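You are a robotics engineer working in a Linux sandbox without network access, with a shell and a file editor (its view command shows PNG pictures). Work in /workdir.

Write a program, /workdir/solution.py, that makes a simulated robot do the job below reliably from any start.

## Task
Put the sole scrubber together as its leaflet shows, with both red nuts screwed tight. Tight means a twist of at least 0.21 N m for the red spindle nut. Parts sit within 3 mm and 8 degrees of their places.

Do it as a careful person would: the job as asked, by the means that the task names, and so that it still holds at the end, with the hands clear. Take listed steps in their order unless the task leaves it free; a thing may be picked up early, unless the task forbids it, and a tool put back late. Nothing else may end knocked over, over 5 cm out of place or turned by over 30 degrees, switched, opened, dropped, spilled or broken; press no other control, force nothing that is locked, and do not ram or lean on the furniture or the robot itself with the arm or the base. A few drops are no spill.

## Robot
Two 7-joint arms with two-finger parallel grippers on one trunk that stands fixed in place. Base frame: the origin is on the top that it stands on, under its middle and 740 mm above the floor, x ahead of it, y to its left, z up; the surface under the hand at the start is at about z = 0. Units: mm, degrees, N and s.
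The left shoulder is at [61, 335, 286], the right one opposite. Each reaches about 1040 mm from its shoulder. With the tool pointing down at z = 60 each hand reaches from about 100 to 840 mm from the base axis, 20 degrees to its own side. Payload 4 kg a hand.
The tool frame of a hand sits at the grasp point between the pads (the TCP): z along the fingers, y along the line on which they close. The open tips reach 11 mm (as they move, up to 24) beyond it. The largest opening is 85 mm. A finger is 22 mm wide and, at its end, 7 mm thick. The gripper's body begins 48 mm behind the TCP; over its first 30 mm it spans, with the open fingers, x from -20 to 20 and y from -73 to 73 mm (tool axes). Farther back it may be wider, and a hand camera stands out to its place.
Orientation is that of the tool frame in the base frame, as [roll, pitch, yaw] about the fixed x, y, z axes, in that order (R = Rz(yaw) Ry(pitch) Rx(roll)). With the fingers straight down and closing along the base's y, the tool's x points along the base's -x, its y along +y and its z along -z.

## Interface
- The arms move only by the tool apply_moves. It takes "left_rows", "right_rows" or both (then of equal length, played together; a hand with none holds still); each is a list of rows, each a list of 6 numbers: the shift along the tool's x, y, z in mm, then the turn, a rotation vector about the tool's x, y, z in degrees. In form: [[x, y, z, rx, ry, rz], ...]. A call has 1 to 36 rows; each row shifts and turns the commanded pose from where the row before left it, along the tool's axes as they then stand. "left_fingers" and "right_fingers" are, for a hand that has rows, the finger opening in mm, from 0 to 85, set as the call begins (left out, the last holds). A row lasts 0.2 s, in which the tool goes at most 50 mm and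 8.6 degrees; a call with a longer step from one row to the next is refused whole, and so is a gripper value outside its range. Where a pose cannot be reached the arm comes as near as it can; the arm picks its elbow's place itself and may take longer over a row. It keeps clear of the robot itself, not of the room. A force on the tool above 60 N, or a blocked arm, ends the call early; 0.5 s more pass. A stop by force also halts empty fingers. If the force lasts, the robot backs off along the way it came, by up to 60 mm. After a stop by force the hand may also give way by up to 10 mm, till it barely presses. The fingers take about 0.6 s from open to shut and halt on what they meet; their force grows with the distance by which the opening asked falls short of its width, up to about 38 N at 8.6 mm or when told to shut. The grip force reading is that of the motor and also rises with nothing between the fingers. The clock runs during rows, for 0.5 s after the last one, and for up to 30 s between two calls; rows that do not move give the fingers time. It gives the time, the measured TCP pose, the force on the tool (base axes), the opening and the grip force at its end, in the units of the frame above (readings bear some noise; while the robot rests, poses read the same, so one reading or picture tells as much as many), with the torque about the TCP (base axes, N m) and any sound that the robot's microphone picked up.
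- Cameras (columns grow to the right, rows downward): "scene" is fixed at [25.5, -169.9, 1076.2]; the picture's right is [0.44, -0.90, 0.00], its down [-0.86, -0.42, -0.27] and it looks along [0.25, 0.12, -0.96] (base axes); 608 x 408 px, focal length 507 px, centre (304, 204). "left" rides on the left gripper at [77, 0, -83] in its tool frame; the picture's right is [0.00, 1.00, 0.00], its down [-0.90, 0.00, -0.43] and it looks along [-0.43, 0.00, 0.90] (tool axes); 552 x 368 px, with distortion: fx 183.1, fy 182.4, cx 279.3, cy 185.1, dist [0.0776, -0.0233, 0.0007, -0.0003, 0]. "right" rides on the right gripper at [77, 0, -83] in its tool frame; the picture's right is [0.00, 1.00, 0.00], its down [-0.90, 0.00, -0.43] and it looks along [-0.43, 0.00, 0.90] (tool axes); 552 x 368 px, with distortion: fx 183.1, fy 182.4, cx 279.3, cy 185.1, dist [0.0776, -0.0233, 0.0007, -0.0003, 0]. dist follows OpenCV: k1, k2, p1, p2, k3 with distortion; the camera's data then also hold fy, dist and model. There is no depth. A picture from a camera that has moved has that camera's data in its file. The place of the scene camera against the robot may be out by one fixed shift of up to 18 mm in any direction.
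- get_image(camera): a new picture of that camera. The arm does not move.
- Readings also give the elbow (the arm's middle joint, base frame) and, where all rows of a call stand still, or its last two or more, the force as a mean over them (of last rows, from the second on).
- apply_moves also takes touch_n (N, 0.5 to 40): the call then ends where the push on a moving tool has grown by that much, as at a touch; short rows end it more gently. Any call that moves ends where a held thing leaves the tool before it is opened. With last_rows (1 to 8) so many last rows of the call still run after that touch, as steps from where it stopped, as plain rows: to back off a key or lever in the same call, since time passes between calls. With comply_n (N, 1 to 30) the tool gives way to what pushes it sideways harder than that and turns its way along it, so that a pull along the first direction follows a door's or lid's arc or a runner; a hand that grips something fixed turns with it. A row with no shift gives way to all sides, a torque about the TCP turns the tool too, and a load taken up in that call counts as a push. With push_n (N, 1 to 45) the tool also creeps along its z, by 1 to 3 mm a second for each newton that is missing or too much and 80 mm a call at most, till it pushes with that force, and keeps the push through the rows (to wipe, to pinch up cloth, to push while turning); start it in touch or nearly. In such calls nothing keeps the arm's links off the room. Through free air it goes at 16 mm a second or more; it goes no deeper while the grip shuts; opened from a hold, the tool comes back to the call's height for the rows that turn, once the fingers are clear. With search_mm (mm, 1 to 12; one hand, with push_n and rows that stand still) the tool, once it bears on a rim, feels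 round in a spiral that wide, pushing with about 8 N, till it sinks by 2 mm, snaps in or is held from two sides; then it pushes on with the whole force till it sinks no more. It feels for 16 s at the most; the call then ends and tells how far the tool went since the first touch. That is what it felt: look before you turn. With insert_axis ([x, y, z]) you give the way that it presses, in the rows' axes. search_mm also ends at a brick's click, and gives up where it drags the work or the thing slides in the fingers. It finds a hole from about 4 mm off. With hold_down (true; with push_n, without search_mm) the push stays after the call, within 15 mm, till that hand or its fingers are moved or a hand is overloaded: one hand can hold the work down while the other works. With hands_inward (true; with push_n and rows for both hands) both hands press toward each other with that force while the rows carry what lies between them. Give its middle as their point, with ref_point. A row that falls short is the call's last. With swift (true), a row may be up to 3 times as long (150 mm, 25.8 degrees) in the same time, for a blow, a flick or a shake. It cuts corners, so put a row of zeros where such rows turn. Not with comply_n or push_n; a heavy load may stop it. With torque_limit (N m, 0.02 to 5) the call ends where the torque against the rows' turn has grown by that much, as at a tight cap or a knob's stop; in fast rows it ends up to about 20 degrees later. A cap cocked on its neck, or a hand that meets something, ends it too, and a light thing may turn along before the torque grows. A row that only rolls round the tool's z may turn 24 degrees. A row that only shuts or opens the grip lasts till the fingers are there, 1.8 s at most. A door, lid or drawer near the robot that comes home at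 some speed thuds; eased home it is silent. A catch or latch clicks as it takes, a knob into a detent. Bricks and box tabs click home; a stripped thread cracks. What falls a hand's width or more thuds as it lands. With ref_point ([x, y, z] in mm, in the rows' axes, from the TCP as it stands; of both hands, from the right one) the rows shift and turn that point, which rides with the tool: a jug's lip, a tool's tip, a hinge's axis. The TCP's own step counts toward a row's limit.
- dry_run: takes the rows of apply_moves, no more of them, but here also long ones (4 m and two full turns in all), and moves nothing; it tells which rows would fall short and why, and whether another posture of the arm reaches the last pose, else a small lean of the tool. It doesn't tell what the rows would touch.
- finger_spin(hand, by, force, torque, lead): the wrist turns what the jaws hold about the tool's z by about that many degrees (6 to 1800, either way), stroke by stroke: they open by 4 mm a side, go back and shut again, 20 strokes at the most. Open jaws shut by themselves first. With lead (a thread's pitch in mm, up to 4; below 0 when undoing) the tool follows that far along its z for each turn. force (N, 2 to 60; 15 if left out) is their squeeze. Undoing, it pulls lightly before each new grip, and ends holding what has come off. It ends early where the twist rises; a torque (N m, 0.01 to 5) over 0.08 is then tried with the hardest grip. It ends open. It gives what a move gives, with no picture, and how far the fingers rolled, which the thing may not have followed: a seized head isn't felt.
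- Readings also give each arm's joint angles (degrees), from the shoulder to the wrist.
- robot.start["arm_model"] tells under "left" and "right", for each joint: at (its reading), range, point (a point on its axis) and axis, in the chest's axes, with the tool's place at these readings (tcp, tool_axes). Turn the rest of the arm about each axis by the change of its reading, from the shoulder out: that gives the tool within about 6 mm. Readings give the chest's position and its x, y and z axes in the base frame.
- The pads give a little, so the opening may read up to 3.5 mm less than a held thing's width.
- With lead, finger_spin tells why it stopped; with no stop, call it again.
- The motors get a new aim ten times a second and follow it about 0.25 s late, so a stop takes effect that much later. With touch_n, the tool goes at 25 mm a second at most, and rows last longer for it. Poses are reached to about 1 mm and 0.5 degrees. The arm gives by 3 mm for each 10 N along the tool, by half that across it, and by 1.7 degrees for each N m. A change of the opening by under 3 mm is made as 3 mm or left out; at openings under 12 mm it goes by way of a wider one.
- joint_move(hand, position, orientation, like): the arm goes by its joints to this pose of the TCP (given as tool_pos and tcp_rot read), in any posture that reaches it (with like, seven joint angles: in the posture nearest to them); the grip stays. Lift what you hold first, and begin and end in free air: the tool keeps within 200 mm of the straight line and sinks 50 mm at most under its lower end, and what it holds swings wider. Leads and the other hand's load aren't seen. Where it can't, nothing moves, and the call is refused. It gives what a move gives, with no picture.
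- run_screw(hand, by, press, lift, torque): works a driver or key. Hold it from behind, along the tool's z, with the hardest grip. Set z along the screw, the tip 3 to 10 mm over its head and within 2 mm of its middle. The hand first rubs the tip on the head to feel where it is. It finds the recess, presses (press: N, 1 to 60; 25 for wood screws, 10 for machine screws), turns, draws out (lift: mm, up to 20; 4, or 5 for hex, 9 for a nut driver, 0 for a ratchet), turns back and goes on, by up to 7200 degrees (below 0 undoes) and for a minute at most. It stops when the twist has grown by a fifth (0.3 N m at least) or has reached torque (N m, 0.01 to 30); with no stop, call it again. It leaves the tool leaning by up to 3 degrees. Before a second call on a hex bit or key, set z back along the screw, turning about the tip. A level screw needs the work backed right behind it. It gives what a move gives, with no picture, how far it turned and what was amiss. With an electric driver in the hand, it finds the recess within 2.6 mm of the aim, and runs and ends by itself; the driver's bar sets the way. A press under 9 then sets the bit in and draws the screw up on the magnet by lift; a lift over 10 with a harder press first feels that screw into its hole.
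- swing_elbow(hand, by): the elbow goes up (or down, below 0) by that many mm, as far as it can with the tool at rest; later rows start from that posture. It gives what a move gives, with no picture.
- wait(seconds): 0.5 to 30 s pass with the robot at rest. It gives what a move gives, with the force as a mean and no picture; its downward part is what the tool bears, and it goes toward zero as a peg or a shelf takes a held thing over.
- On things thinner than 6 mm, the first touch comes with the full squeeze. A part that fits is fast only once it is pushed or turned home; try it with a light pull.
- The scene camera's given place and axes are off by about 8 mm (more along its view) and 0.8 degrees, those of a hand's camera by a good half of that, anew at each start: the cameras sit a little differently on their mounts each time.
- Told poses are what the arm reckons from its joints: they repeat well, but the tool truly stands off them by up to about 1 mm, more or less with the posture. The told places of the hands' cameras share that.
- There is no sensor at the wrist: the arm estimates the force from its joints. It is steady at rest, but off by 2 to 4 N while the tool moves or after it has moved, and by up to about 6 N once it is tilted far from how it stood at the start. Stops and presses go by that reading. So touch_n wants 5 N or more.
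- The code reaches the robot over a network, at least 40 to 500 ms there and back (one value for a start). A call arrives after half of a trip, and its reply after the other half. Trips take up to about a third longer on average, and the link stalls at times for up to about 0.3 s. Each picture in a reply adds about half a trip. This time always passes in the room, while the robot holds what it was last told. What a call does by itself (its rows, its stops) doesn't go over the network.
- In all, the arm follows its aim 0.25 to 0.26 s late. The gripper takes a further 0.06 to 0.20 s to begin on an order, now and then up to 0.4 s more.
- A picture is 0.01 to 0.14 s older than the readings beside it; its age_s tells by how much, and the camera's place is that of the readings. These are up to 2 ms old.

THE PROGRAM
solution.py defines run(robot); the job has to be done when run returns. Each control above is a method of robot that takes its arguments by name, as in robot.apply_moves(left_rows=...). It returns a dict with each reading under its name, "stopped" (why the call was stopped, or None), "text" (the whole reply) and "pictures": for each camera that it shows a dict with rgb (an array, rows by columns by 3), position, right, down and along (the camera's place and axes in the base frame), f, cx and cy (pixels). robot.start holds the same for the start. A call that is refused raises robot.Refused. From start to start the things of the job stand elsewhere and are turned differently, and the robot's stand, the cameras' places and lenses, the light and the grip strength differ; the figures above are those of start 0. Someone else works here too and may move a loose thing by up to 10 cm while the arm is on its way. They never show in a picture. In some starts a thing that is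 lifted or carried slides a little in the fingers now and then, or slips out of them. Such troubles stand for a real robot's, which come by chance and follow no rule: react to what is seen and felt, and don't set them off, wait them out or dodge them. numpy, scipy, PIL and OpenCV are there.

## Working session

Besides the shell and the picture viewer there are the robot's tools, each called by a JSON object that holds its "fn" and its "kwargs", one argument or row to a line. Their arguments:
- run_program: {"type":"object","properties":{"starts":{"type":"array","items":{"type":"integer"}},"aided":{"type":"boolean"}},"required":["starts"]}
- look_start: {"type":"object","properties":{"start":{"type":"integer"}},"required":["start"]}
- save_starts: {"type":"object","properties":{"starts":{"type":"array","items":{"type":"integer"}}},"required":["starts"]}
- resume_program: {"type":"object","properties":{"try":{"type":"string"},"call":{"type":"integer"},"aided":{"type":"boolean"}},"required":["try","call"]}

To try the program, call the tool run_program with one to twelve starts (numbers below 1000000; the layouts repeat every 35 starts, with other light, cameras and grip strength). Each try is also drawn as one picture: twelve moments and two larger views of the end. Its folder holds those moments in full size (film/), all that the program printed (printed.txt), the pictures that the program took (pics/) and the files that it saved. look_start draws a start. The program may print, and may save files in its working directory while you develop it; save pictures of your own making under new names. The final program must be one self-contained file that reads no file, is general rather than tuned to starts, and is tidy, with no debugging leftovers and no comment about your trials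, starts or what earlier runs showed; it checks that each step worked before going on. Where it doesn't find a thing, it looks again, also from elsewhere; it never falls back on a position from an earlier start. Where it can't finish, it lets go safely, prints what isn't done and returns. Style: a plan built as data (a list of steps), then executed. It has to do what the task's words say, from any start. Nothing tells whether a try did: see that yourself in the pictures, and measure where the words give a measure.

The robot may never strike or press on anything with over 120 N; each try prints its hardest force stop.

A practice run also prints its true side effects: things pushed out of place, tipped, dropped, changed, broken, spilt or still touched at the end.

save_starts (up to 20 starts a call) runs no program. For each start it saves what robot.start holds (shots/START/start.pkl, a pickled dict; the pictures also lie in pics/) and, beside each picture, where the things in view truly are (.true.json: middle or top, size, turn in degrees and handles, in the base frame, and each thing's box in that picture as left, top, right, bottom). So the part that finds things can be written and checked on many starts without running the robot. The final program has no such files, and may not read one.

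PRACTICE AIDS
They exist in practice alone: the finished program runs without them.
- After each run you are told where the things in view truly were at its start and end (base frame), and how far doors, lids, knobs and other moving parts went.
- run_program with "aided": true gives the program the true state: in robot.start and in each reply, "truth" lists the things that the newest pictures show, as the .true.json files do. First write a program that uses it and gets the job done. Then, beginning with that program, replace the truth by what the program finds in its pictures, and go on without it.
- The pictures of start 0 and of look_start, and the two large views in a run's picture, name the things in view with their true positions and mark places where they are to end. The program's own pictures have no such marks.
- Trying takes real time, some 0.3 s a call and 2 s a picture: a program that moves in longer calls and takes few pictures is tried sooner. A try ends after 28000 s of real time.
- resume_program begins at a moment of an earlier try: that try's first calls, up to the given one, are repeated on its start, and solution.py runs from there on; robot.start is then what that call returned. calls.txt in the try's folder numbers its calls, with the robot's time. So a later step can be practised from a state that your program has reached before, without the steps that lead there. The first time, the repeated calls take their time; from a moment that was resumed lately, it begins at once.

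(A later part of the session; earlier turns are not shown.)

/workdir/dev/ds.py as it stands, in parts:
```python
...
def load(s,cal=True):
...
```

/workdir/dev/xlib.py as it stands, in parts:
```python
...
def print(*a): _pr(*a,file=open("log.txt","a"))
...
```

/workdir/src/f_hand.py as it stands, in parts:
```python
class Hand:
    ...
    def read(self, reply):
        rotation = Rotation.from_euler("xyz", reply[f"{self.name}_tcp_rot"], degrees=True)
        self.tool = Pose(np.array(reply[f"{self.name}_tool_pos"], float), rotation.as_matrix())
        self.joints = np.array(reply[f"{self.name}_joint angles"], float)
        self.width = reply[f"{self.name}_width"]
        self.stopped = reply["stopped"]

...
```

View /workdir/viz/m1.png

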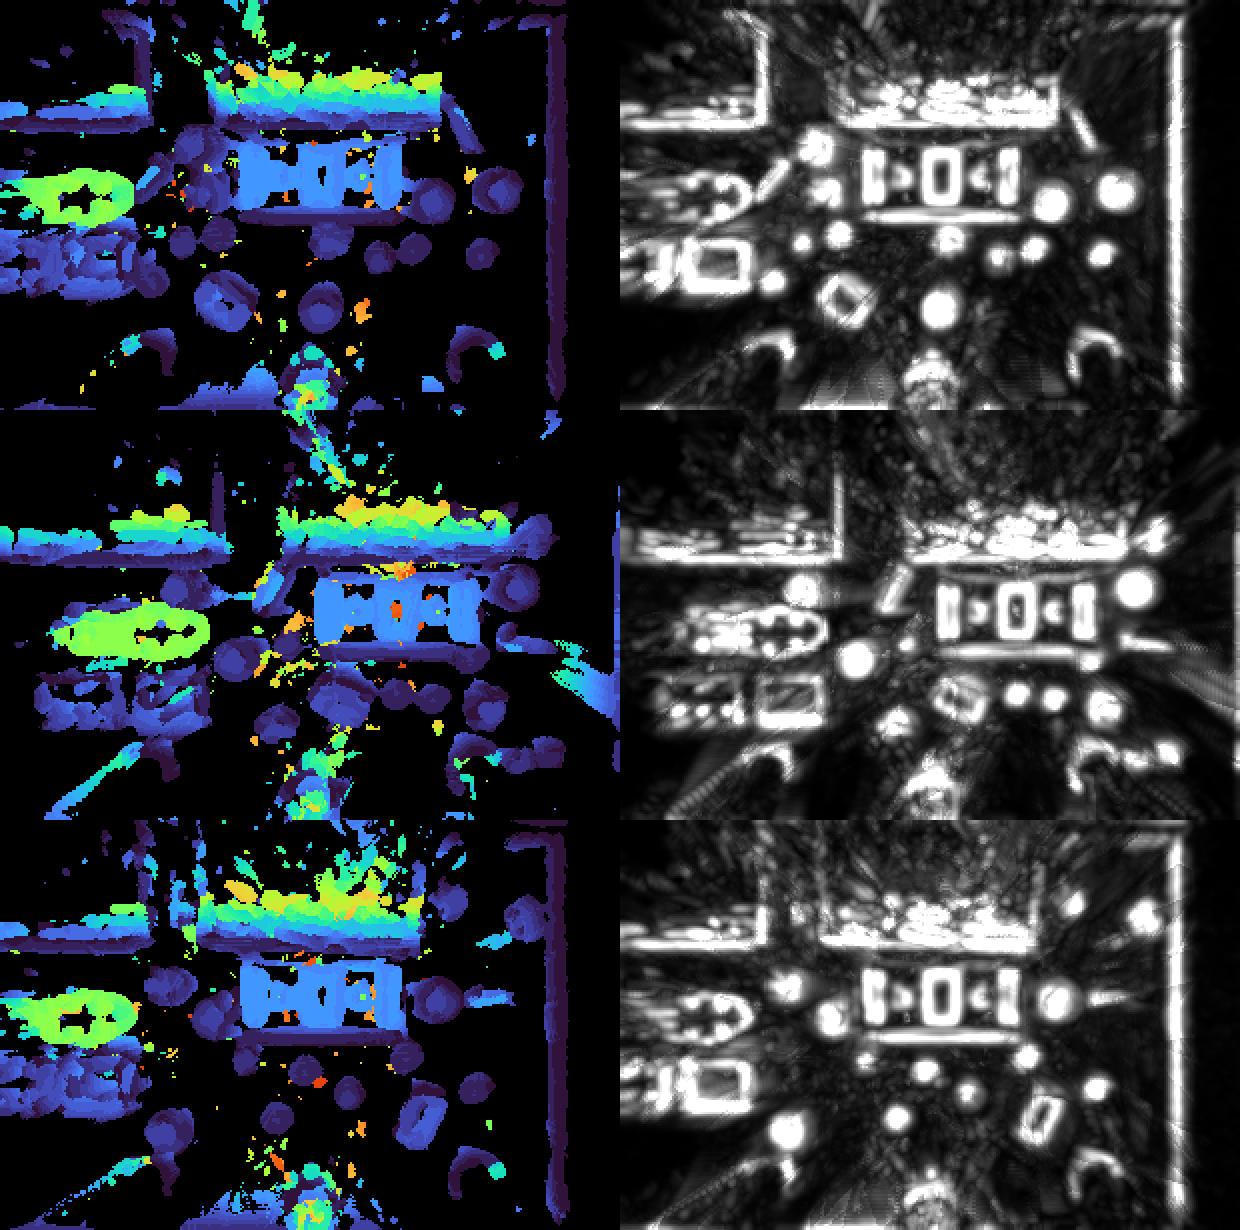

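```bash
cd /workdir && ls && ls src dev runs && cat src/a_head.py src/b_camera.py
```

```text
dev
lg.sh
mont.py
pics
runs
shots
solution.py
src
start0
tt.py
viz
dev:
S0.npy
S10.npy
S8.npy
cal0.pkl
cal10.pkl
cal13.pkl
cal8.pkl
caltruth.py
ds.py
e1.py
e2.py
e3.py
e4.py
e5.py
e6.py
e7.py
e8.py
e9.py
hmodel.py
hmodel2.py
hp.pkl
hp2.pkl
kin.py
leaf.py
mounts.pkl
rec.py
t_cal.py
t_comp.py
t_cov.py
t_path.py
t_sweep.py
v0.py
xlib.py
zoom.py

runs:
002_start1
003_start0
004_start0
005_start1
006_start0
006_start13
006_start2
006_start8
007_start1
007_start10
007_start11
007_start17
007_start18
007_start19
007_start4
007_start7
008_start0
009_start0
010_start0
011_start0
012_start0
012_start1
012_start2
012_start3
012_start4
012_start5
012_start6
012_start7
012_start8
012_start9
013_start10
013_start11
013_start12
013_start13
013_start14
013_start15
013_start16
013_start17
013_start18
013_start19
013_start2

src:
a_head.py
b_camera.py
d_arm.py
f_hand.py
"""Put the sole scrubber together as its leaflet shows.

The hand cameras survey the bench, are calibrated on the housing, and yield the parts and a
height map of all that stands in the way.  PLAN is then executed step by step: for each step a
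part, an arm and a grasp are chosen that keep clear of the map, and the result is checked.
Lengths are in mm and angles in degrees; the bench top is at z = 0.
"""
from dataclasses import dataclass, field, replace
from itertools import product

import cv2
import numpy as np
from scipy import ndimage
from scipy.optimize import least_squares
from scipy.spatial.transform import Rotation

# ---------------------------------------------------------------- the kit and its leaflet

PLAN = [  # (part, side of the housing: -1 right, 0 middle, +1 left)
    ("flange", -1), ("flange", 1), ("brush", 0),
    ("black ring", -1), ("black ring", 1),
    ("blue ring", -1), ("blue ring", 1),
    ("white ring", -1), ("white ring", 1),
    ("flange", -1), ("flange", 1),
    ("guard", -1), ("guard", 1),
    ("nut", -1), ("nut", 1),
]

# The housing, in its own frame: x across, y along, origin on the bench under its middle.
DECK_Z, FRAME_Z, COLLAR_Z, SHOULDER_Z, PIN_Z = 50.0, 57.0, 56.0, 126.0, 143.0
SPINDLE_Y, SLOT_Y, COLLAR_R, FRAME_WALL = 80.0, 135.0, 16.0, 4.0
FRAMES = [(0.0, 45.7, 25.7), (-SLOT_Y, 45.7, 9.7), (SLOT_Y, 45.7, 9.7)]  # y, inner half sizes
HOUSING_HALF = (72.0, 152.0)
HUB_R, HOLE_HALF = 14.3, 6.6
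THREAD_PITCH, NUT_TORQUE = 1.25, 0.42

UP = np.array([0.0, 0.0, 1.0])
HANDS = ("right", "left")
SIDE = {"right": -1, "left": 1}


# ---------------------------------------------------------------- small geometry

def turn(axis, angle):
    """Rotation matrix about one of the axes 'x', 'y', 'z'."""
    c, s = np.cos(np.radians(angle)), np.sin(np.radians(angle))
    return np.array({"x": [[1, 0, 0], [0, c, -s], [0, s, c]],
                     "y": [[c, 0, s], [0, 1, 0], [-s, 0, c]],
                     "z": [[c, -s, 0], [s, c, 0], [0, 0, 1]]}[axis], float)


def pointing_down(yaw, lean=0.0):
    """Tool axes with the camera looking toward yaw; lean tips the hand about its closing line."""
    return turn("z", yaw) @ np.diag([-1.0, 1.0, -1.0]) @ turn("y", lean)


def wrap(angle, period=360.0):
    return (angle + period / 2) % period - period / 2


def unit(vectors):
    return vectors / np.maximum(np.linalg.norm(vectors, axis=-1, keepdims=True), 1e-9)


@dataclass
class Pose:
    p: np.ndarray
    R: np.ndarray

    @staticmethod
    def flat(x, y, z=0.0, yaw=0.0):
        return Pose(np.array([x, y, z], float), turn("z", yaw))

    @property
    def yaw(self):
        return np.degrees(np.arctan2(self.R[1, 0], self.R[0, 0]))

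    def __call__(self, points):
        return np.asarray(points) @ self.R.T + self.p

    def __mul__(self, other):
        return Pose(self(other.p), self.R @ other.R)

    def inverse(self):
        return Pose(-self.R.T @ self.p, self.R.T)

    def shifted(self, by):
        return Pose(self.p + by, self.R)

    def nudged(self, step):
        """This pose after a shift and a turn (rotation vector) in its own axes."""
        return self * Pose(np.asarray(step[:3], float), Rotation.from_rotvec(step[3:], degrees=True).as_matrix())


def circle(radius, z, count=32):
    """Points of a level circle and their outward normals."""
    angles = np.linspace(0, 2 * np.pi, count, endpoint=False)
    normals = np.c_[np.cos(angles), np.sin(angles), np.zeros(count)]
    return normals * radius + UP * z, normals


def rectangle(half_x, half_y, z, corner, spacing):
    """Points on the sides of a level rectangle, short of its corners, and their outward normals."""
    points, normals = [], []
    for normal in np.array([[1.0, 0, 0], [-1, 0, 0], [0, 1, 0], [0, -1, 0]]):
        along = np.cross(UP, normal)
        out, half = abs(normal @ [half_x, half_y, 0]), abs(along @ [half_x, half_y, 0]) - corner
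        for offset in np.linspace(-half, half, max(2, int(2 * half / spacing) + 1)):
            points.append(normal * out + along * offset + UP * z)
            normals.append(normal)
    return np.array(points), np.array(normals)


# ---------------------------------------------------------------- pictures

FINGER_OUTLINE = [(0, 335), (70, 268), (130, 245), (178, 202), (236, 202), (236, 285), (324, 285),
                  (324, 202), (382, 202), (430, 245), (490, 268), (552, 325), (552, 368), (0, 368)]


class Eye:
    """A hand camera: its lens, its white balance and its mount on the tool."""

    def __init__(self, picture, tool):
        self.focal = np.array([picture["f"], picture["fy"]])
        self.centre = np.array([picture["cx"], picture["cy"]])
        self.dist = np.array(picture["dist"])
        axes = np.c_[picture["right"], picture["down"], picture["along"]]
        self.mount = tool.inverse() * Pose(np.array(picture["position"], float), axes)
        self.free = np.zeros(picture["rgb"].shape[:2], np.uint8)  # pixels not hidden by open fingers
        self.free[3:-3, 3:-3] = 1
        cv2.fillPoly(self.free, [np.array(FINGER_OUTLINE)], 0)
        self.white = np.ones(3, np.float32)

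    def balance(self, views):
        """Take the bench, which fills most of these views, as neutral grey of brightness 1."""
        self.white = np.median(np.concatenate([v.rgb[self.free > 0][::7] for v in views]), 0).astype(np.float32)

    def pixels(self, points):
        """Pixels of points given in the camera's axes, and whether the lens takes them in."""
        depth = np.maximum(points[..., 2], 1e-3)
        x, y = np.clip(points[..., 0] / depth, -3, 3), np.clip(points[..., 1] / depth, -3, 3)
        k1, k2, p1, p2, k3 = self.dist.tolist()
        r2 = x * x + y * y
        gain = 1 + r2 * (k1 + r2 * (k2 + r2 * k3))
        bent = np.stack([x * gain + 2 * p1 * x * y + p2 * (r2 + 2 * x * x),
                         y * gain + 2 * p2 * x * y + p1 * (r2 + 2 * y * y)], -1)
        return bent * self.focal + self.centre, (points[..., 2] > 1) & (r2 < 3.0)


class View:
    """One picture and the tool pose it was taken from."""

    def __init__(self, eye, rgb, tool):
        self.eye, self.rgb, self.tool = eye, rgb, tool

    @property
    def camera(self):
        return self.tool * self.eye.mount

    def project(self, points, camera=None):
        camera = camera or self.camera
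        return self.eye.pixels((points - camera.p) @ camera.R)[0]

    def locate(self, points):
        """Pixels of the points (far outside the picture where the lens misses them)."""
        camera = self.camera
        pixels, seen = self.eye.pixels((points - camera.p) @ camera.R)
        return np.where(seen[..., None], pixels, -99).astype(np.float32)

    def sample(self, image, points):
        """Values of the image at a 2-D array of points, and where open fingers don't hide them."""
        pixels = self.locate(points)
        return (cv2.remap(image, pixels, None, cv2.INTER_LINEAR),
                cv2.remap(self.eye.free, pixels, None, cv2.INTER_NEAREST) > 0)

    def colours(self):
        return self.rgb.astype(np.float32) / self.eye.white

    def channel(self, name):
        return tint(self.colours(), name)


def tint(colours, name):
    """How much white-balanced colours show the named quality."""
    red, green, blue = np.moveaxis(colours, -1, 0)
    level = colours.max(-1) + 0.12
    return {"light": lambda: (red + green + blue) / 3,
            "warm": lambda: red - blue,
            "green": lambda: (green - red) / level,
            "red": lambda: (red - green - np.abs(green - blue)) / level,
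            "orange": lambda: np.minimum(red - blue, 2.5 * (green - blue)) / level,
            "blue": lambda: (blue - red) / level}[name]()


def level_grid(xs, ys, z):
    return np.stack(np.broadcast_arrays(xs[:, None], ys[None, :], z), -1)


def find_edges(view, image, points, normals, reach, sign):
    """Search the image across the model's edges for the steepest rise (sign 1), fall (-1) or either (0).

    Returns the pixels found, the search directions and the steepness.
    """
    start = view.project(points)
    along = view.project(points + 0.1 * np.cross(UP, normals)) - start
    across = unit(along[:, ::-1] * [1, -1])
    across *= np.sign(((view.project(points + 0.1 * normals) - start) * across).sum(1))[:, None]
    return search_across(image, start, across, reach, sign)


def search_across(image, start, across, reach, sign):
    steps = np.arange(-reach - 0.75, reach + 0.76, 0.25)
    track = (start[:, None] + steps[None, :, None] * across[:, None]).astype(np.float32)
    profile = cv2.remap(image, track, None, cv2.INTER_CUBIC)
    slope = profile[:, 4:] - profile[:, :-4]
    slope = np.where(np.reshape(sign, (-1, 1)) == 0, np.abs(slope), slope * np.reshape(sign, (-1, 1)))
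    best, rows = slope[:, 1:-1].argmax(1) + 1, np.arange(len(start))
    before, peak, after = slope[rows, best - 1], slope[rows, best], slope[rows, best + 1]
    fine = np.clip(0.5 * (before - after) / np.minimum(before - 2 * peak + after, -1e-6), -1, 1)
    return start + (steps[best + 2] + 0.25 * fine)[:, None] * across, across, peak


# ---------------------------------------------------------------- the housing, and calibration on it

def green_top(views, xs, ys):
    """The share of views in which each point at deck height looks green."""
    votes, count = 0, 0
    for view in views:
        green, seen = view.sample(view.channel("green"), level_grid(xs, ys, DECK_Z))
        votes, count = votes + (seen & (green > 0.13)), count + seen
    return votes / np.maximum(count, 2)


def spot_housing(views):
    """Rough pose of the housing: the green patch of its size that all views agree on."""
    cell = 4.0
    xs, ys = np.arange(100, 800, cell), np.arange(-600, 600, cell)
    green = ndimage.binary_closing(green_top(views, xs, ys) > 0.6, iterations=3)
    patches, count = ndimage.label(ndimage.binary_opening(ndimage.binary_fill_holes(green), iterations=3))
    for index in range(1, count + 1):
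        rows, columns = np.nonzero(patches == index)
        (x, y), sides, angle = cv2.minAreaRect(np.c_[xs[rows], ys[columns]].astype(np.float32))
        if abs(max(sides) - 2 * HOUSING_HALF[1]) < 60 and abs(min(sides) - 2 * HOUSING_HALF[0]) < 45:
            return Pose.flat(x, y, 0, wrap(angle + (90 if sides[0] > sides[1] else 0), 180))
    return None


def match_frames(view, housing):
    """Pixels of the deck's four outer frame corners, by matching a drawing of the black frames."""
    cell = 1.5
    xs, ys = np.arange(-105, 105.1, cell), np.arange(-195, 195.1, cell)
    x, y = np.meshgrid(xs[28:-28], ys[28:-28], indexing="ij")
    black = np.hypot(x, np.abs(y) - SPINDLE_Y) < COLLAR_R
    for middle, half_x, half_y in FRAMES:
        outside = np.maximum(np.abs(x) - half_x, np.abs(y - middle) - half_y)
        black |= (outside > -0.5) & (outside < FRAME_WALL + 0.5)
    drawing = cv2.GaussianBlur(black.astype(np.float32), (0, 0), 1.0)
    drawing -= cv2.GaussianBlur(drawing, (0, 0), 5.0)
    shade = -np.log(view.colours()[..., 1] + 0.1)
    best = (-1.0, None)
    for scale, yaw in product(np.arange(0.94, 1.061, 0.015), np.arange(-6, 6.1, 1.5)):
        guess = housing * Pose.flat(0, 0, (DECK_Z + FRAME_Z) / 2, yaw)
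        top, seen = view.sample(shade, guess(level_grid(xs * scale, ys * scale, 0.0)))
        seen = seen.astype(np.float32)
        top = seen * (top - cv2.GaussianBlur(top * seen, (0, 0), 5.0) / (cv2.GaussianBlur(seen, (0, 0), 5.0) + 1e-3))
        _, score, _, (column, row) = cv2.minMaxLoc(cv2.matchTemplate(top, drawing, cv2.TM_CCORR_NORMED))
        if score > best[0]:
            best = (score, guess, scale, np.array([row - 28, column - 28, 0]) * cell)
    _, guess, scale, shift = best
    corners = np.array([[sx * 46.0, sy * 110.0, 0.0] for sx, sy in product((-1, 1), (-1, 1))])
    return corners + UP * (DECK_Z + FRAME_Z) / 2, view.project(guess((corners + shift) * scale))


def frame_edges(view, housing, reach):
    """Outline of the frames and collars against the green deck: model points, pixels, directions."""
    pieces = []
    for middle, half_x, half_y in FRAMES:
        for wall, outward in ((0.0, -1), (FRAME_WALL, 1)):
            points, normals = rectangle(half_x + wall, half_y + wall, 0.0, 5 + wall, 6)
            pieces.append((points + [0, middle, 0], normals * outward))
    for side in (-1, 1):
        points, normals = circle(COLLAR_R, 0.0, 16)
        pieces.append((points + [0, side * SPINDLE_Y, 0], normals))
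    points, normals = map(np.concatenate, zip(*pieces))
    facing = ((housing.inverse()(view.camera.p) - points) * normals).sum(1) > 0
    points[:, 2] = np.where(facing, DECK_Z, FRAME_Z)
    pixels = view.locate(housing(points))
    usable = view.sample(view.eye.free, housing(points)[None])[1][0]
    for side in (-1, 1):
        spindle = view.project(housing(np.linspace([0, side * SPINDLE_Y, DECK_Z], [0, side * SPINDLE_Y, PIN_Z], 30)))
        usable &= np.linalg.norm(pixels[:, None] - spindle, axis=2).min(1) > 9
    points, normals = points[usable], normals[usable]
    found, across, steep = find_edges(view, view.colours()[..., 1].copy(), housing(points), normals @ housing.R.T, reach, 1)
    clear = steep > 0.4 * np.median(steep)
    return points[clear], found[clear], across[clear]


def calibrate(views, housing):
    """Fit the camera's mount and the housing's pose to views from all round.

    Returns the pose and the median misfit in pixels.
    """
    eye = views[0].eye

    def adjust(sights):
        def moved(step):
            return housing * Pose.flat(step[0], step[1], 0, step[2]), eye.mount.nudged(step[3:])

        def misfit(step):
            pose, mount = moved(step)
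            return np.concatenate([((view.project(pose(points), view.tool * mount) - found) * across).sum(1)
                                   for view, (points, found, across) in zip(views, sights)] + [0.05 * step])

        fit = least_squares(misfit, np.zeros(9), loss="soft_l1", f_scale=0.3, max_nfev=25)
        return (*moved(fit.x), np.median(np.abs(fit.fun)))

    matches = [match_frames(view, housing) for view in views]
    housing, eye.mount, error = adjust([(np.repeat(corners, 2, 0), np.repeat(pixels, 2, 0), np.tile(np.eye(2), (4, 1)))
                                        for corners, pixels in matches])
    for reach in (2.0, 1.5, 1.0):
        housing, eye.mount, error = adjust([frame_edges(view, housing, reach) for view in views])
    return housing, error
```

```bash
cd /workdir && cat src/d_arm.py src/f_hand.py dev/e9.py dev/rec.py dev/ds.py
```

```text
# ---------------------------------------------------------------- the arms

class Arm:
    """Kinematics of one arm, kept in the elbow-up posture in which its links lie in an upright plane."""

    def __init__(self, start, hand):
        model = start["arm_model"][hand]
        chest = Pose(np.array(start["chest position"]), np.array(start["chest axes"]).T)
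        points, tcp = chest(model["point"]), chest(model["tcp"])
        self.shoulder = np.array([points[0, 0], points[0, 1], points[1, 2]])
        self.upper, self.fore, self.hand = np.linalg.norm(np.diff([*points[1:6:2], tcp], axis=0), axis=1)
        self.limits = np.array(model["range"]) + np.outer([3, 3, 3, 4, 3, 4, 3], [1, -1])
        self.limits[3, 0] = 22  # a nearly straight elbow follows rows badly
        side = SIDE[hand]
        self.signs = np.array([-side, 1, side, 1, side, 1, side])

    def posture(self, tool):
        """Joint angles that reach the tool pose, or None."""
        wrist = tool.p - self.hand * tool.R[:, 2] - self.shoulder
        bend = (wrist @ wrist - self.upper ** 2 - self.fore ** 2) / (2 * self.upper * self.fore)
        if abs(bend) > 1:
            return None
        bend = np.arccos(bend)
        pitch = np.arctan2(np.hypot(*wrist[:2]), wrist[2]) - np.arctan2(self.fore * np.sin(bend),
                                                                        self.upper + self.fore * np.cos(bend))
        swing, pitch, bend = np.degrees([np.arctan2(wrist[1], wrist[0]), pitch, bend])
        rest = (turn("z", swing) @ turn("y", pitch + bend)).T @ tool.R * [-1, -1, 1]
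        roll = wrap(np.degrees(np.arctan2(rest[1, 2], rest[0, 2])), 180)
        rest = turn("z", -roll) @ rest
        tip, spin = np.degrees([np.arctan2(rest[0, 2], rest[2, 2]), np.arctan2(rest[1, 0], rest[1, 1])])
        joints = np.array([swing, pitch, 0, bend, roll, tip, spin]) * self.signs
        return joints if np.all((joints > self.limits[:, 0]) & (joints < self.limits[:, 1])) else None

    def links(self, joints):
        """Elbow, wrist and tool pose at these joint angles."""
        q = joints * self.signs
        axes = turn("z", q[0]) @ turn("y", q[1])
        elbow = self.shoulder + self.upper * axes[:, 2]
        axes = axes @ turn("z", q[2]) @ turn("y", q[3])
        wrist = elbow + self.fore * axes[:, 2]
        axes = axes @ turn("z", q[4]) @ turn("y", q[5]) @ turn("z", q[6]) * [-1, -1, 1]
        return elbow, wrist, Pose(wrist + self.hand * axes[:, 2], axes)


class Hand:
    """One arm with its gripper and camera, as the program drives it."""

    def __init__(self, robot, name):
        self.robot, self.name = robot, name
        self.arm = Arm(robot.start, name)
        self.read(robot.start)
        self.aim = self.tool  # the commanded pose, from which rows go on
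        self.eye = Eye(robot.start["pictures"][name], self.tool)
        self.opening = self.width

    def read(self, reply):
        rotation = Rotation.from_euler("xyz", reply[f"{self.name}_tcp_rot"], degrees=True)
        self.tool = Pose(np.array(reply[f"{self.name}_tool_pos"], float), rotation.as_matrix())
        self.joints = np.array(reply[f"{self.name}_joint angles"], float)
        self.width = reply[f"{self.name}_width"]
        self.stopped = reply["stopped"]

    def look(self):
        return View(self.eye, self.robot.get_image(camera=self.name)["pictures"][self.name]["rgb"], self.tool)

    def swing(self, joints, splits=2):
        """Go to a posture by the joints, in halves if need be; true if the arm got there."""
        goal = self.arm.links(joints)[2]
        angles = Rotation.from_matrix(goal.R).as_euler("xyz", degrees=True)
        try:
            self.read(self.robot.joint_move(hand=self.name, position=goal.p.tolist(), orientation=angles.tolist(),
                                            like=joints.tolist()))
        except self.robot.Refused:
            return splits > 0 and self.swing((self.joints + joints) / 2, splits - 1) and self.swing(joints, splits - 1)
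        arrived = np.linalg.norm(self.tool.p - goal.p) < 4
        self.aim = goal if arrived else self.tool
        return arrived

    def play(self, rows, **options):
        self.read(self.robot.apply_moves(**{f"{self.name}_rows": rows}, **options))

    def slide(self, goal, step=35.0, opening=None, **options):
        """Go straight to a pose; true if nothing ended the move early."""
        start = self.aim
        way, twist = goal.p - start.p, Rotation.from_matrix(start.R.T @ goal.R).as_rotvec(degrees=True)
        count = int(np.clip(np.ceil(max(np.linalg.norm(way) / step, np.linalg.norm(twist) / 6)), 1, 36))
        axes = [start.nudged([0, 0, 0, *twist * k / count]).R for k in range(count)]
        if opening is not None:
            options[f"{self.name}_fingers"] = self.opening = float(opening)
        self.play([[*(R.T @ way / count).tolist(), *(twist / count).tolist()] for R in axes], **options)
        if not self.stopped:
            self.aim = goal
        elif "row's line" in self.stopped:
            share = np.clip((self.tool.p - start.p) @ way / max(way @ way, 1e-9), 0, 1)
            self.aim = start.nudged([*start.R.T @ way * share, *twist * share])
        else:
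            self.aim = self.tool
        return not self.stopped

    def grip(self, opening):
        """Set the fingers and return the opening that they reach."""
        self.slide(self.aim, opening=opening)
        return self.width


PARK=np.array([0,-10,0,40,0,50,90.])
SURVEY=[(420,200,300,10,0),(520,310,320,20,-10),(480,290,280,90,-15),(310,290,270,95,-20),(330,330,270,165,-20),(340,150,270,180,0),(210,90,270,180,-10),(250,100,270,265,-15)]
CAL=[(35,0,235,270),(30,-60,205,180),(30,60,205,180),(35,0,235,90),(30,60,205,5),(30,-60,205,5)]
def run(robot):
    hands=[Hand(robot,n) for n in HANDS]; dbg('park',hands[1].swing(PARK),robot.clock); H=None
    for hand in hands:
        s=SIDE[hand.name]; views=[]
        for x,y,z,yaw,lean in SURVEY:
            if hand.swing(hand.arm.posture(Pose(np.array([x,s*y,z]),pointing_down(s*yaw,lean)))): views.append(hand.look())
        hand.eye.balance(views)
        if H is None: H=spot_housing(views); dbg('housing',H and (H.p,H.yaw))
        if H is None:
            c=[t for t in robot.truth if 'leaflet' in t['name']]; H=Pose.flat(400,-70)
        views=[]
        for fwd,lat,z,yaw in CAL:
            q=hand.arm.posture(Pose((H*Pose.flat(0,0,0,s*yaw))([fwd,s*lat,z]),pointing_down(H.yaw+s*yaw)))
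            if q is not None and hand.swing(q): views.append(hand.look())
        H2,e=calibrate(views,H); dbg(hand.name,len(views),H2.p,H2.yaw,e,hand.eye.mount.p,robot.clock)
        if s<0: hand.swing(PARK)


# ---- dev recorder
import pickle as _pk, time as _tm, builtins as _bi, traceback as _tb
_LOG=open('log.txt','a',buffering=1)
def dbg(*a): _bi.print(*a,file=_LOG)
np.set_printoptions(precision=2,suppress=True,linewidth=220)
class _Rec:
    def __init__(s,robot):
        s._r=robot; s.Refused=robot.Refused; s.start=robot.start; s.f=open('rec.pkl','wb'); s.n=0; s.truth=[]; s.clock=0; s._dump('start',{},robot.start)
    def _dump(s,name,kw,r):
        if isinstance(r,dict):
            r=dict(r); r['pictures']={c:dict(P,rgb=cv2.imencode('.png',P['rgb'])[1]) for c,P in r.get('pictures',{}).items()}
            for c in ('left','right','scene'): r.pop(c,None)
            if r.get('truth'): s.truth=r['truth']
            s.clock=r.get('clock',s.clock)
        _pk.dump((name,kw,r),s.f); s.f.flush()
    def __getattr__(s,name):
        def call(**kw):
            s.n+=1
            try: r=getattr(s._r,name)(**kw)
            except s.Refused as e:
                dbg(f'#{s.n} REFUSED',name,e); s._dump(name,kw,str(e)); raise
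            s._dump(name,kw,r)
            extra=[l for l in r['text'].split('\n') if any(k in l for k in ('sound','leant','heard','thud','crack','microphone'))]
            if (r.get('stopped') and 'as much as was asked' not in r['stopped']) or extra: dbg(f'#{s.n} t={s.clock} {name} STOP',r.get('stopped'),extra)
            return r
        return call
_run=run
def run(robot):
    global REC
    REC=_Rec(robot)
    try: _run(REC)
    except Exception:
        dbg(_tb.format_exc()); raise
import pickle,glob,time,sys,os
for f in sorted(glob.glob('/workdir/src/[a-h]_*.py')): exec(compile(open(f).read(),f,'exec'))
np.set_printoptions(precision=2,suppress=True,linewidth=200)
def dbg(*a): print(*a)
def toolpose(r,h): return Pose(np.array(r[h+'_tool_pos'],float),Rotation.from_euler('xyz',r[h+'_tcp_rot'],degrees=True).as_matrix())
def records(d):
    f=open(d+'/rec.pkl','rb')
    while True:
        try: n,kw,r=pickle.load(f)
        except EOFError: return
        if isinstance(r,dict):
            for P in r['pictures'].values(): P['rgb']=cv2.imdecode(P['rgb'],1)
        yield n,kw,r
def load(s,cal=True):
    d=sorted(glob.glob(f'/workdir/runs/01[23]_start{s}'))[-1]; views=[]; T={}
    for n,kw,r in records(d):
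        if n=='start': st=r; eyes={h:Eye(r['pictures'][h],toolpose(r,h)) for h in HANDS}
        if not isinstance(r,dict): continue
        if 'left_tool_pos' in r: last=r
        if n=='get_image':
            h=kw['camera']; v=View(eyes[h],r['pictures'][h]['rgb'],toolpose(last,h)); v.hand=h; v.tag='sur' if sum(x.hand==h for x in views)<8 else 'cal'; views.append(v)
        for t in r.get('truth',[]): T[(t['name'],tuple(t['centre']))]=t
    for h in eyes: eyes[h].balance([v for v in views if v.hand==h and v.tag=='sur'])
    H=None
    if cal:
        fn=f'/workdir/dev/cal{s}.pkl'
        if not os.path.exists(fn):
            H0=spot_housing(views[:8]); out={}
            for h in HANDS:
                H,e=calibrate([v for v in views if v.hand==h and v.tag=='cal'],H0); out[h]=(H.p,H.R,eyes[h].mount.p,eyes[h].mount.R)
            pickle.dump(out,open(fn,'wb'))
        out=pickle.load(open(fn,'rb'))
        for h in HANDS: eyes[h].mount=Pose(*out[h][2:]); H=Pose(*out[h][:2])
    return st,eyes,views,list(T.values()),H
```

```bash
cd /workdir && cat dev/t_comp.py dev/t_sweep.py mont.py tt.py lg.sh; cat dev/xlib.py | head -150; ls viz | tail -20
```

```text
exec(open('dev/ds.py').read())
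import warnings; warnings.simplefilter('ignore')
ims=[]
for s in map(int,sys.argv[1:]):
    st,eyes,views,T,H=load(s); xs,ys=np.arange(780,-40,-2.),np.arange(620,-620,-2.); G=level_grid(xs,ys,8.); L=[]
    for v in views:
        c,seen=v.sample(v.colours(),G); c[~seen]=np.nan; L.append(c)
    ims.append((np.nan_to_num(np.nanmedian(L,0))*140).clip(0,255).astype(np.uint8)[...,::-1])
cv2.imwrite('viz/m1.png',np.vstack([np.hstack(ims[i:i+2]) for i in range(0,len(ims),2)]))
exec(open('dev/ds.py').read())
def sweep(views,xs,ys,zs):
    shades=[cv2.GaussianBlur(np.log(v.channel('light')+.15),(0,0),.7) for v in views]; S=[];En=[]
    for z in zs:
        G=level_grid(xs,ys,z).astype(np.float32); tot=0;en=0;cnt=0
        for v,sh in zip(views,shades):
            if v.camera.p[2]<z+70: continue
            f,seen=v.sample(sh,G); seen=seen.astype(np.float32)
            w=cv2.GaussianBlur(seen,(0,0),1.5); f=f-cv2.GaussianBlur(f,(0,0),1.5); ok=(w>.999).astype(np.float32)
            f=ok*f/np.sqrt(cv2.GaussianBlur(f*f,(0,0),1.8)+.03**2)
            tot=tot+f; en=en+f*f; cnt=cnt+ok
        S.append(cv2.GaussianBlur(tot*tot-en,(0,0),1.8)/np.maximum(cnt*(cnt-1),12))
    return np.array(S)
ims=[]
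for s in map(int,sys.argv[1:]):
    st,eyes,views,T,H=load(s); xs,ys=np.arange(780,-40,-4.),np.arange(620,-620,-4.); zs=np.arange(0,280,6.); t=time.time()
    S=sweep(views,xs,ys,zs); print(time.time()-t); np.save(f'dev/S{s}.npy',S.astype(np.float16))
    z=zs[S.argmax(0)]; c=S.max(0); im=cv2.applyColorMap((z*255/280).astype(np.uint8),cv2.COLORMAP_TURBO); im[c<.15]=0
    ims.append(cv2.resize(np.hstack([im,cv2.cvtColor((c.clip(0,.6)*425).astype(np.uint8),8)]),None,fx=2,fy=2,interpolation=0))
cv2.imwrite('viz/m1.png',np.vstack(ims))
import sys, cv2, numpy as np
def mont(files, cols, out, scale=1.0):
    ims=[cv2.imread(f) for f in files]
    h=max(i.shape[0] for i in ims); w=max(i.shape[1] for i in ims)
    rows=(len(ims)+cols-1)//cols
    M=np.zeros((rows*h,cols*w,3),np.uint8)
    for k,i in enumerate(ims):
        r,c=divmod(k,cols); M[r*h:r*h+i.shape[0],c*w:c*w+i.shape[1]]=i
        cv2.putText(M,files[k][-32:],(c*w+3,r*h+12),0,0.4,(0,255,255),1)
    if scale!=1: M=cv2.resize(M,None,fx=scale,fy=scale,interpolation=cv2.INTER_CUBIC if scale>1 else cv2.INTER_AREA)
    cv2.imwrite(out,M)
if __name__=='__main__':
    mont(sys.argv[4:],int(sys.argv[2]),sys.argv[1],float(sys.argv[3]))
import json,sys,pickle
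def things(s):
    out={}
    for c in ('scene','left','right'):
        for t in json.load(open(f'shots/{s}/pics/000_{c}.true.json'))['things']:
            out[(t['name'],tuple(t['centre']))]=t
    return list(out.values())
if __name__=='__main__':
  names={}
  for s in range(20):
    for t in things(s): names.setdefault(t['name'],[]).append((s,t))
  import numpy as np
  for n,l in names.items():
    c=np.array([t['centre'] for s,t in l]); print(n,len(l),c.min(0),c.max(0),set(tuple(t['size']) for s,t in l),set(k for s,t in l for k in t))
  for s,t in names['scrubber leaflet']: print(s,t['centre'],t['yaw'])
  for s in range(20):
    d=pickle.load(open(f'shots/{s}/start.pkl','rb'))
    print(s,d['left_tool_pos'],d['right_tool_pos'],d['left_joint angles'],d['right_joint angles'],d['left']['f'],d['right']['f'],d['left']['rgb'].shape,d['chest position'],d['arm_model']['left']['point'][0])
grep -E '^(go|jm|grip|   truth|=====|spin)' $1 | sed -e 's/ q \[.*\] clk/ clk/' -e 's/\]|right_elbow.*//' -e 's/stopped in row \([0-9]*\).*got/TOUCH\1/' -e 's/ brush ring//g' -e 's/stop None //' -e 's/ \[\] [0-9.]*s$//'
import numpy as np, cv2, pickle, time, os, sys
_pr=print
def print(*a): _pr(*a,file=open("log.txt","a"))
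from scipy.spatial.transform import Rotation as Rot
def pose(r,h): return np.array(r[h+'_tool_pos'],float), Rot.from_euler('xyz',r[h+'_tcp_rot'],degrees=True).as_matrix()
def down(yaw):
    return Rot.from_euler('z',yaw,degrees=True).as_matrix()@np.diag([-1.,1,-1])
def rows_to(p,R,p1,R1,step=40,dstep=8,n=None):
    rv=Rot.from_matrix(R.T@R1).as_rotvec(degrees=True)
    p1=np.array(p1,float)
    if n is None: n=max(1,int(np.ceil(max(np.linalg.norm(p1-p)/step,np.linalg.norm(rv)/dstep))))
    rows=[]; Rc=R.copy(); d=(p1-p)/n; dR=Rot.from_rotvec(rv/n,degrees=True).as_matrix()
    for i in range(n):
        rows.append([float(x) for x in list(Rc.T@d)+list(rv/n)]); Rc=Rc@dR
    return rows
class X:
    def __init__(s,robot):
        s.robot=robot; s.r=robot.start; s.shots=[]
    def go(s,h,p,R,fingers=None,step=40,**kw):
        p0,R0=pose(s.r,h); rows=rows_to(p0,R0,p,R,step)
        for i in range(0,len(rows),36):
            a={h+'_rows':rows[i:i+36]}
            if fingers is not None: a[h+'_fingers']=fingers
            t=time.time(); s.r=s.robot.apply_moves(**a,**kw)
        p1,R1=pose(s.r,h)
        print('go',h,np.round(p,1),'err',np.round(p1-p,2),np.round(Rot.from_matrix(R.T@R1).as_rotvec(degrees=True),2),'stop',s.r['stopped'],'F',s.r[h+'_force'],'w',s.r[h+'_width'],'q',s.r[h+'_joint angles'],'clk',s.r['clock'],list(s.r.get('pictures',{})),'%.1fs'%(time.time()-t))
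        return s.r
    def jm(s,h,p,R,like=None):
        a=dict(hand=h,position=[float(x) for x in p],orientation=[float(x) for x in Rot.from_matrix(R).as_euler('xyz',degrees=True)])
        if like is not None: a['like']=[float(x) for x in like]
        t=time.time(); s.r=s.robot.joint_move(**a)
        p1,R1=pose(s.r,h)
        print('jm',h,np.round(p,1),'err',np.round(p1-p,2),np.round(Rot.from_matrix(R.T@R1).as_rotvec(degrees=True),2),'stop',s.r['stopped'],'q',s.r[h+'_joint angles'],'clk',s.r['clock'],'%.1fs'%(time.time()-t))
    def shot(s,c,tag=''):
        t=time.time(); r=s.robot.get_image(camera=c)
        P=r['pictures'][c]
        s.shots.append(dict(tag=tag,cam=c,pic=P,r={k:v for k,v in r.items() if k!='pictures'},last={k:v for k,v in s.r.items() if k!='pictures'}))
        cv2.imwrite('x%02d_%s_%s.png'%(len(s.shots)-1,c,tag),P['rgb'][...,::-1])
        pickle.dump(s.shots,open('shots.pkl','wb'))
        print('shot',tag,'%.1fs'%(time.time()-t))
        return r
c13.png
c5.png
c7.png
m1.png
m2.png
```

View /workdir/start0/pics/000_scene.png

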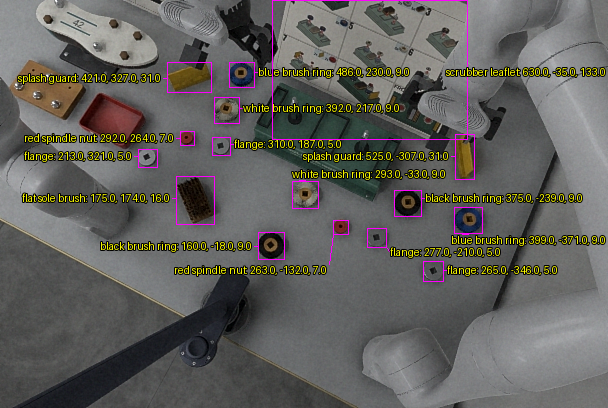

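```bash
cd /workdir && time python dev/t_comp.py 0 8 && ls runs/008_start0 runs/011_start0 runs/012_start0 | head -80; cat runs/012_start0/log.txt; python - <<'E'
import pickle
exec(open('dev/ds.py').read())
st,eyes,views,T,H=load(0)
for t in T: print(t)
print(st.keys())
E
```

```text
runs/008_start0:
calls.txt
film
film.png
log.txt
pics
printed.txt
shots.pkl
solution.py
x00_right_flange_pre.png
x01_right_flange_grip.png
x02_right_flange_up.png
x03_right_flange_over.png
x04_right_flange_in.png
x05_right_flange_open.png
x06_right_flange_after.png
x07_right_black_pre.png
x08_right_black_grip.png
x09_right_black_up.png
x10_right_black_over.png
x11_right_black_in.png
x12_right_black_open.png
x13_right_black_after.png
x14_right_blue_pre.png
x15_right_blue_grip.png
x16_right_blue_up.png
x17_right_blue_over.png
x18_right_blue_in.png
x19_right_blue_open.png
x20_right_blue_after.png
x21_right_white_pre.png
x22_right_white_grip.png
x23_right_white_up.png
x24_right_white_over.png
x25_right_white_in.png
x26_right_white_open.png
x27_right_white_after.png
x28_right_flange_pre.png
x29_right_flange_grip.png
x30_right_flange_up.png
x31_right_flange_over.png
x32_right_flange_in.png
x33_right_flange_open.png
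x34_right_flange_after.png
x35_right_nut_pre.png
x36_right_nut_grip.png
x37_right_nut_up.png
x38_right_nut_over.png
x39_right_nut_in.png

runs/011_start0:
calls.txt
film
film.png
log.txt
pics
printed.txt
shots.pkl
solution.py
x00_right_t.png
x01_right_s.png
x02_right_t.png
x03_right_s.png
x04_right_t.png
x05_right_s.png
x06_right_t.png
x07_right_s.png
x08_right_t.png
x09_right_s.png
x10_right_t.png
x11_right_s.png
x12_right_t.png
x13_right_s.png
x14_right_t.png
x15_right_s.png
x16_right_t.png
x17_right_s.png
x18_right_t.png
x19_right_s.png

park True 3.4
housing (array([420., -22.,   0.]), np.float64(0.0))
right 6 [428.5  -20.26   0.  ] -0.12982481110276298 0.1973210859293263 [ 83.88  -1.89 -91.22] 53.7
left 6 [428.17 -19.94   0.  ] -0.06152414925183616 0.22797566748380868 [ 68.89  -1.26 -80.11] 111.4
{'name': 'black brush ring', 'centre': [160.0, -18.0, 9.0], 'size': [55.0, 55.0, 18.0], 'yaw': 155.0, 'tilt': 0, 'foot_top_z': [0.0, 18.0]}
{'name': 'blue brush ring', 'centre': [486.0, 230.0, 9.0], 'size': [55.0, 55.0, 18.0], 'yaw': -63.0, 'tilt': 0, 'foot_top_z': [0.0, 18.0]}
{'name': 'white brush ring', 'centre': [392.0, 217.0, 9.0], 'size': [55.0, 55.0, 18.0], 'yaw': -172.0, 'tilt': 0, 'foot_top_z': [0.0, 18.0]}
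{'name': 'flange', 'centre': [310.0, 187.0, 5.0], 'size': [40.0, 40.0, 9.0], 'yaw': 133.0, 'tilt': 0, 'foot_top_z': [0.0, 9.0]}
{'name': 'flange', 'centre': [213.0, 321.0, 5.0], 'size': [40.0, 40.0, 9.0], 'yaw': 146.0, 'tilt': 0, 'foot_top_z': [0.0, 9.0]}
{'name': 'splash guard', 'centre': [421.0, 327.0, 31.0], 'size': [18.0, 90.0, 62.0], 'yaw': 48.0, 'tilt': 0, 'foot_top_z': [0.0, 62.0]}
{'name': 'black brush ring', 'centre': [375.0, -239.0, 9.0], 'size': [55.0, 55.0, 18.0], 'yaw': 120.0, 'tilt': 0, 'foot_top_z': [0.0, 18.0]}
{'name': 'blue brush ring', 'centre': [399.0, -371.0, 9.0], 'size': [55.0, 55.0, 18.0], 'yaw': -150.0, 'tilt': 0, 'foot_top_z': [0.0, 18.0]}
{'name': 'white brush ring', 'centre': [293.0, -33.0, 9.0], 'size': [55.0, 55.0, 18.0], 'yaw': 20.0, 'tilt': 0, 'foot_top_z': [0.0, 18.0]}
{'name': 'flange', 'centre': [265.0, -346.0, 5.0], 'size': [40.0, 40.0, 9.0], 'yaw': 140.0, 'tilt': 0, 'foot_top_z': [0.0, 9.0]}
{'name': 'flange', 'centre': [277.0, -210.0, 5.0], 'size': [40.0, 40.0, 9.0], 'yaw': -52.0, 'tilt': 0, 'foot_top_z': [0.0, 9.0]}
{'name': 'splash guard', 'centre': [525.0, -307.0, 31.0], 'size': [18.0, 90.0, 62.0], 'yaw': 119.0, 'tilt': 0, 'foot_top_z': [0.0, 62.0]}
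{'name': 'flat sole brush', 'centre': [175.0, 174.0, 16.0], 'size': [50.0, 90.0, 32.0], 'yaw': 141.0, 'tilt': 0, 'foot_top_z': [0.0, 32.0]}
{'name': 'red spindle nut', 'centre': [292.0, 264.0, 7.0], 'size': [30.0, 30.0, 14.0], 'yaw': 159.0, 'tilt': 0, 'foot_top_z': [0.0, 14.0]}
{'name': 'red spindle nut', 'centre': [263.0, -132.0, 7.0], 'size': [30.0, 30.0, 14.0], 'yaw': 14.0, 'tilt': 0, 'foot_top_z': [0.0, 14.0]}
{'name': 'scrubber leaflet', 'centre': [630.0, -35.0, 133.0], 'size': [420.0, 193.0, 265.0], 'yaw': -90.0, 'tilt': 0, 'foot_top_z': [0.0, 265.0]}
{'name': 'worn stud', 'centre': [412.0, 420.0, 133.0], 'size': [16.0, 18.0, 17.0], 'yaw': -90.0, 'tilt': 0, 'foot_top_z': [124.0, 141.0]}
{'name': 'worn stud', 'centre': [360.0, 420.0, 133.0], 'size': [16.0, 18.0, 17.0], 'yaw': -90.0, 'tilt': 0, 'foot_top_z': [124.0, 141.0]}
dict_keys(['stopped', 'text', 'clock', 'left_tool_pos', 'left_tcp_rot', 'left_force', 'left_ft_torque', 'left_width', 'left_grasp_force', 'left_joint angles', 'left_elbow', 'right_tool_pos', 'right_tcp_rot', 'right_force', 'right_ft_torque', 'right_width', 'right_grasp_force', 'right_joint angles', 'right_elbow', 'chest position', 'chest axes', 'truth', 'pictures', 'arm_model'])
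real	0m3.996s
user	0m3.523s
sys	0m0.714s
```

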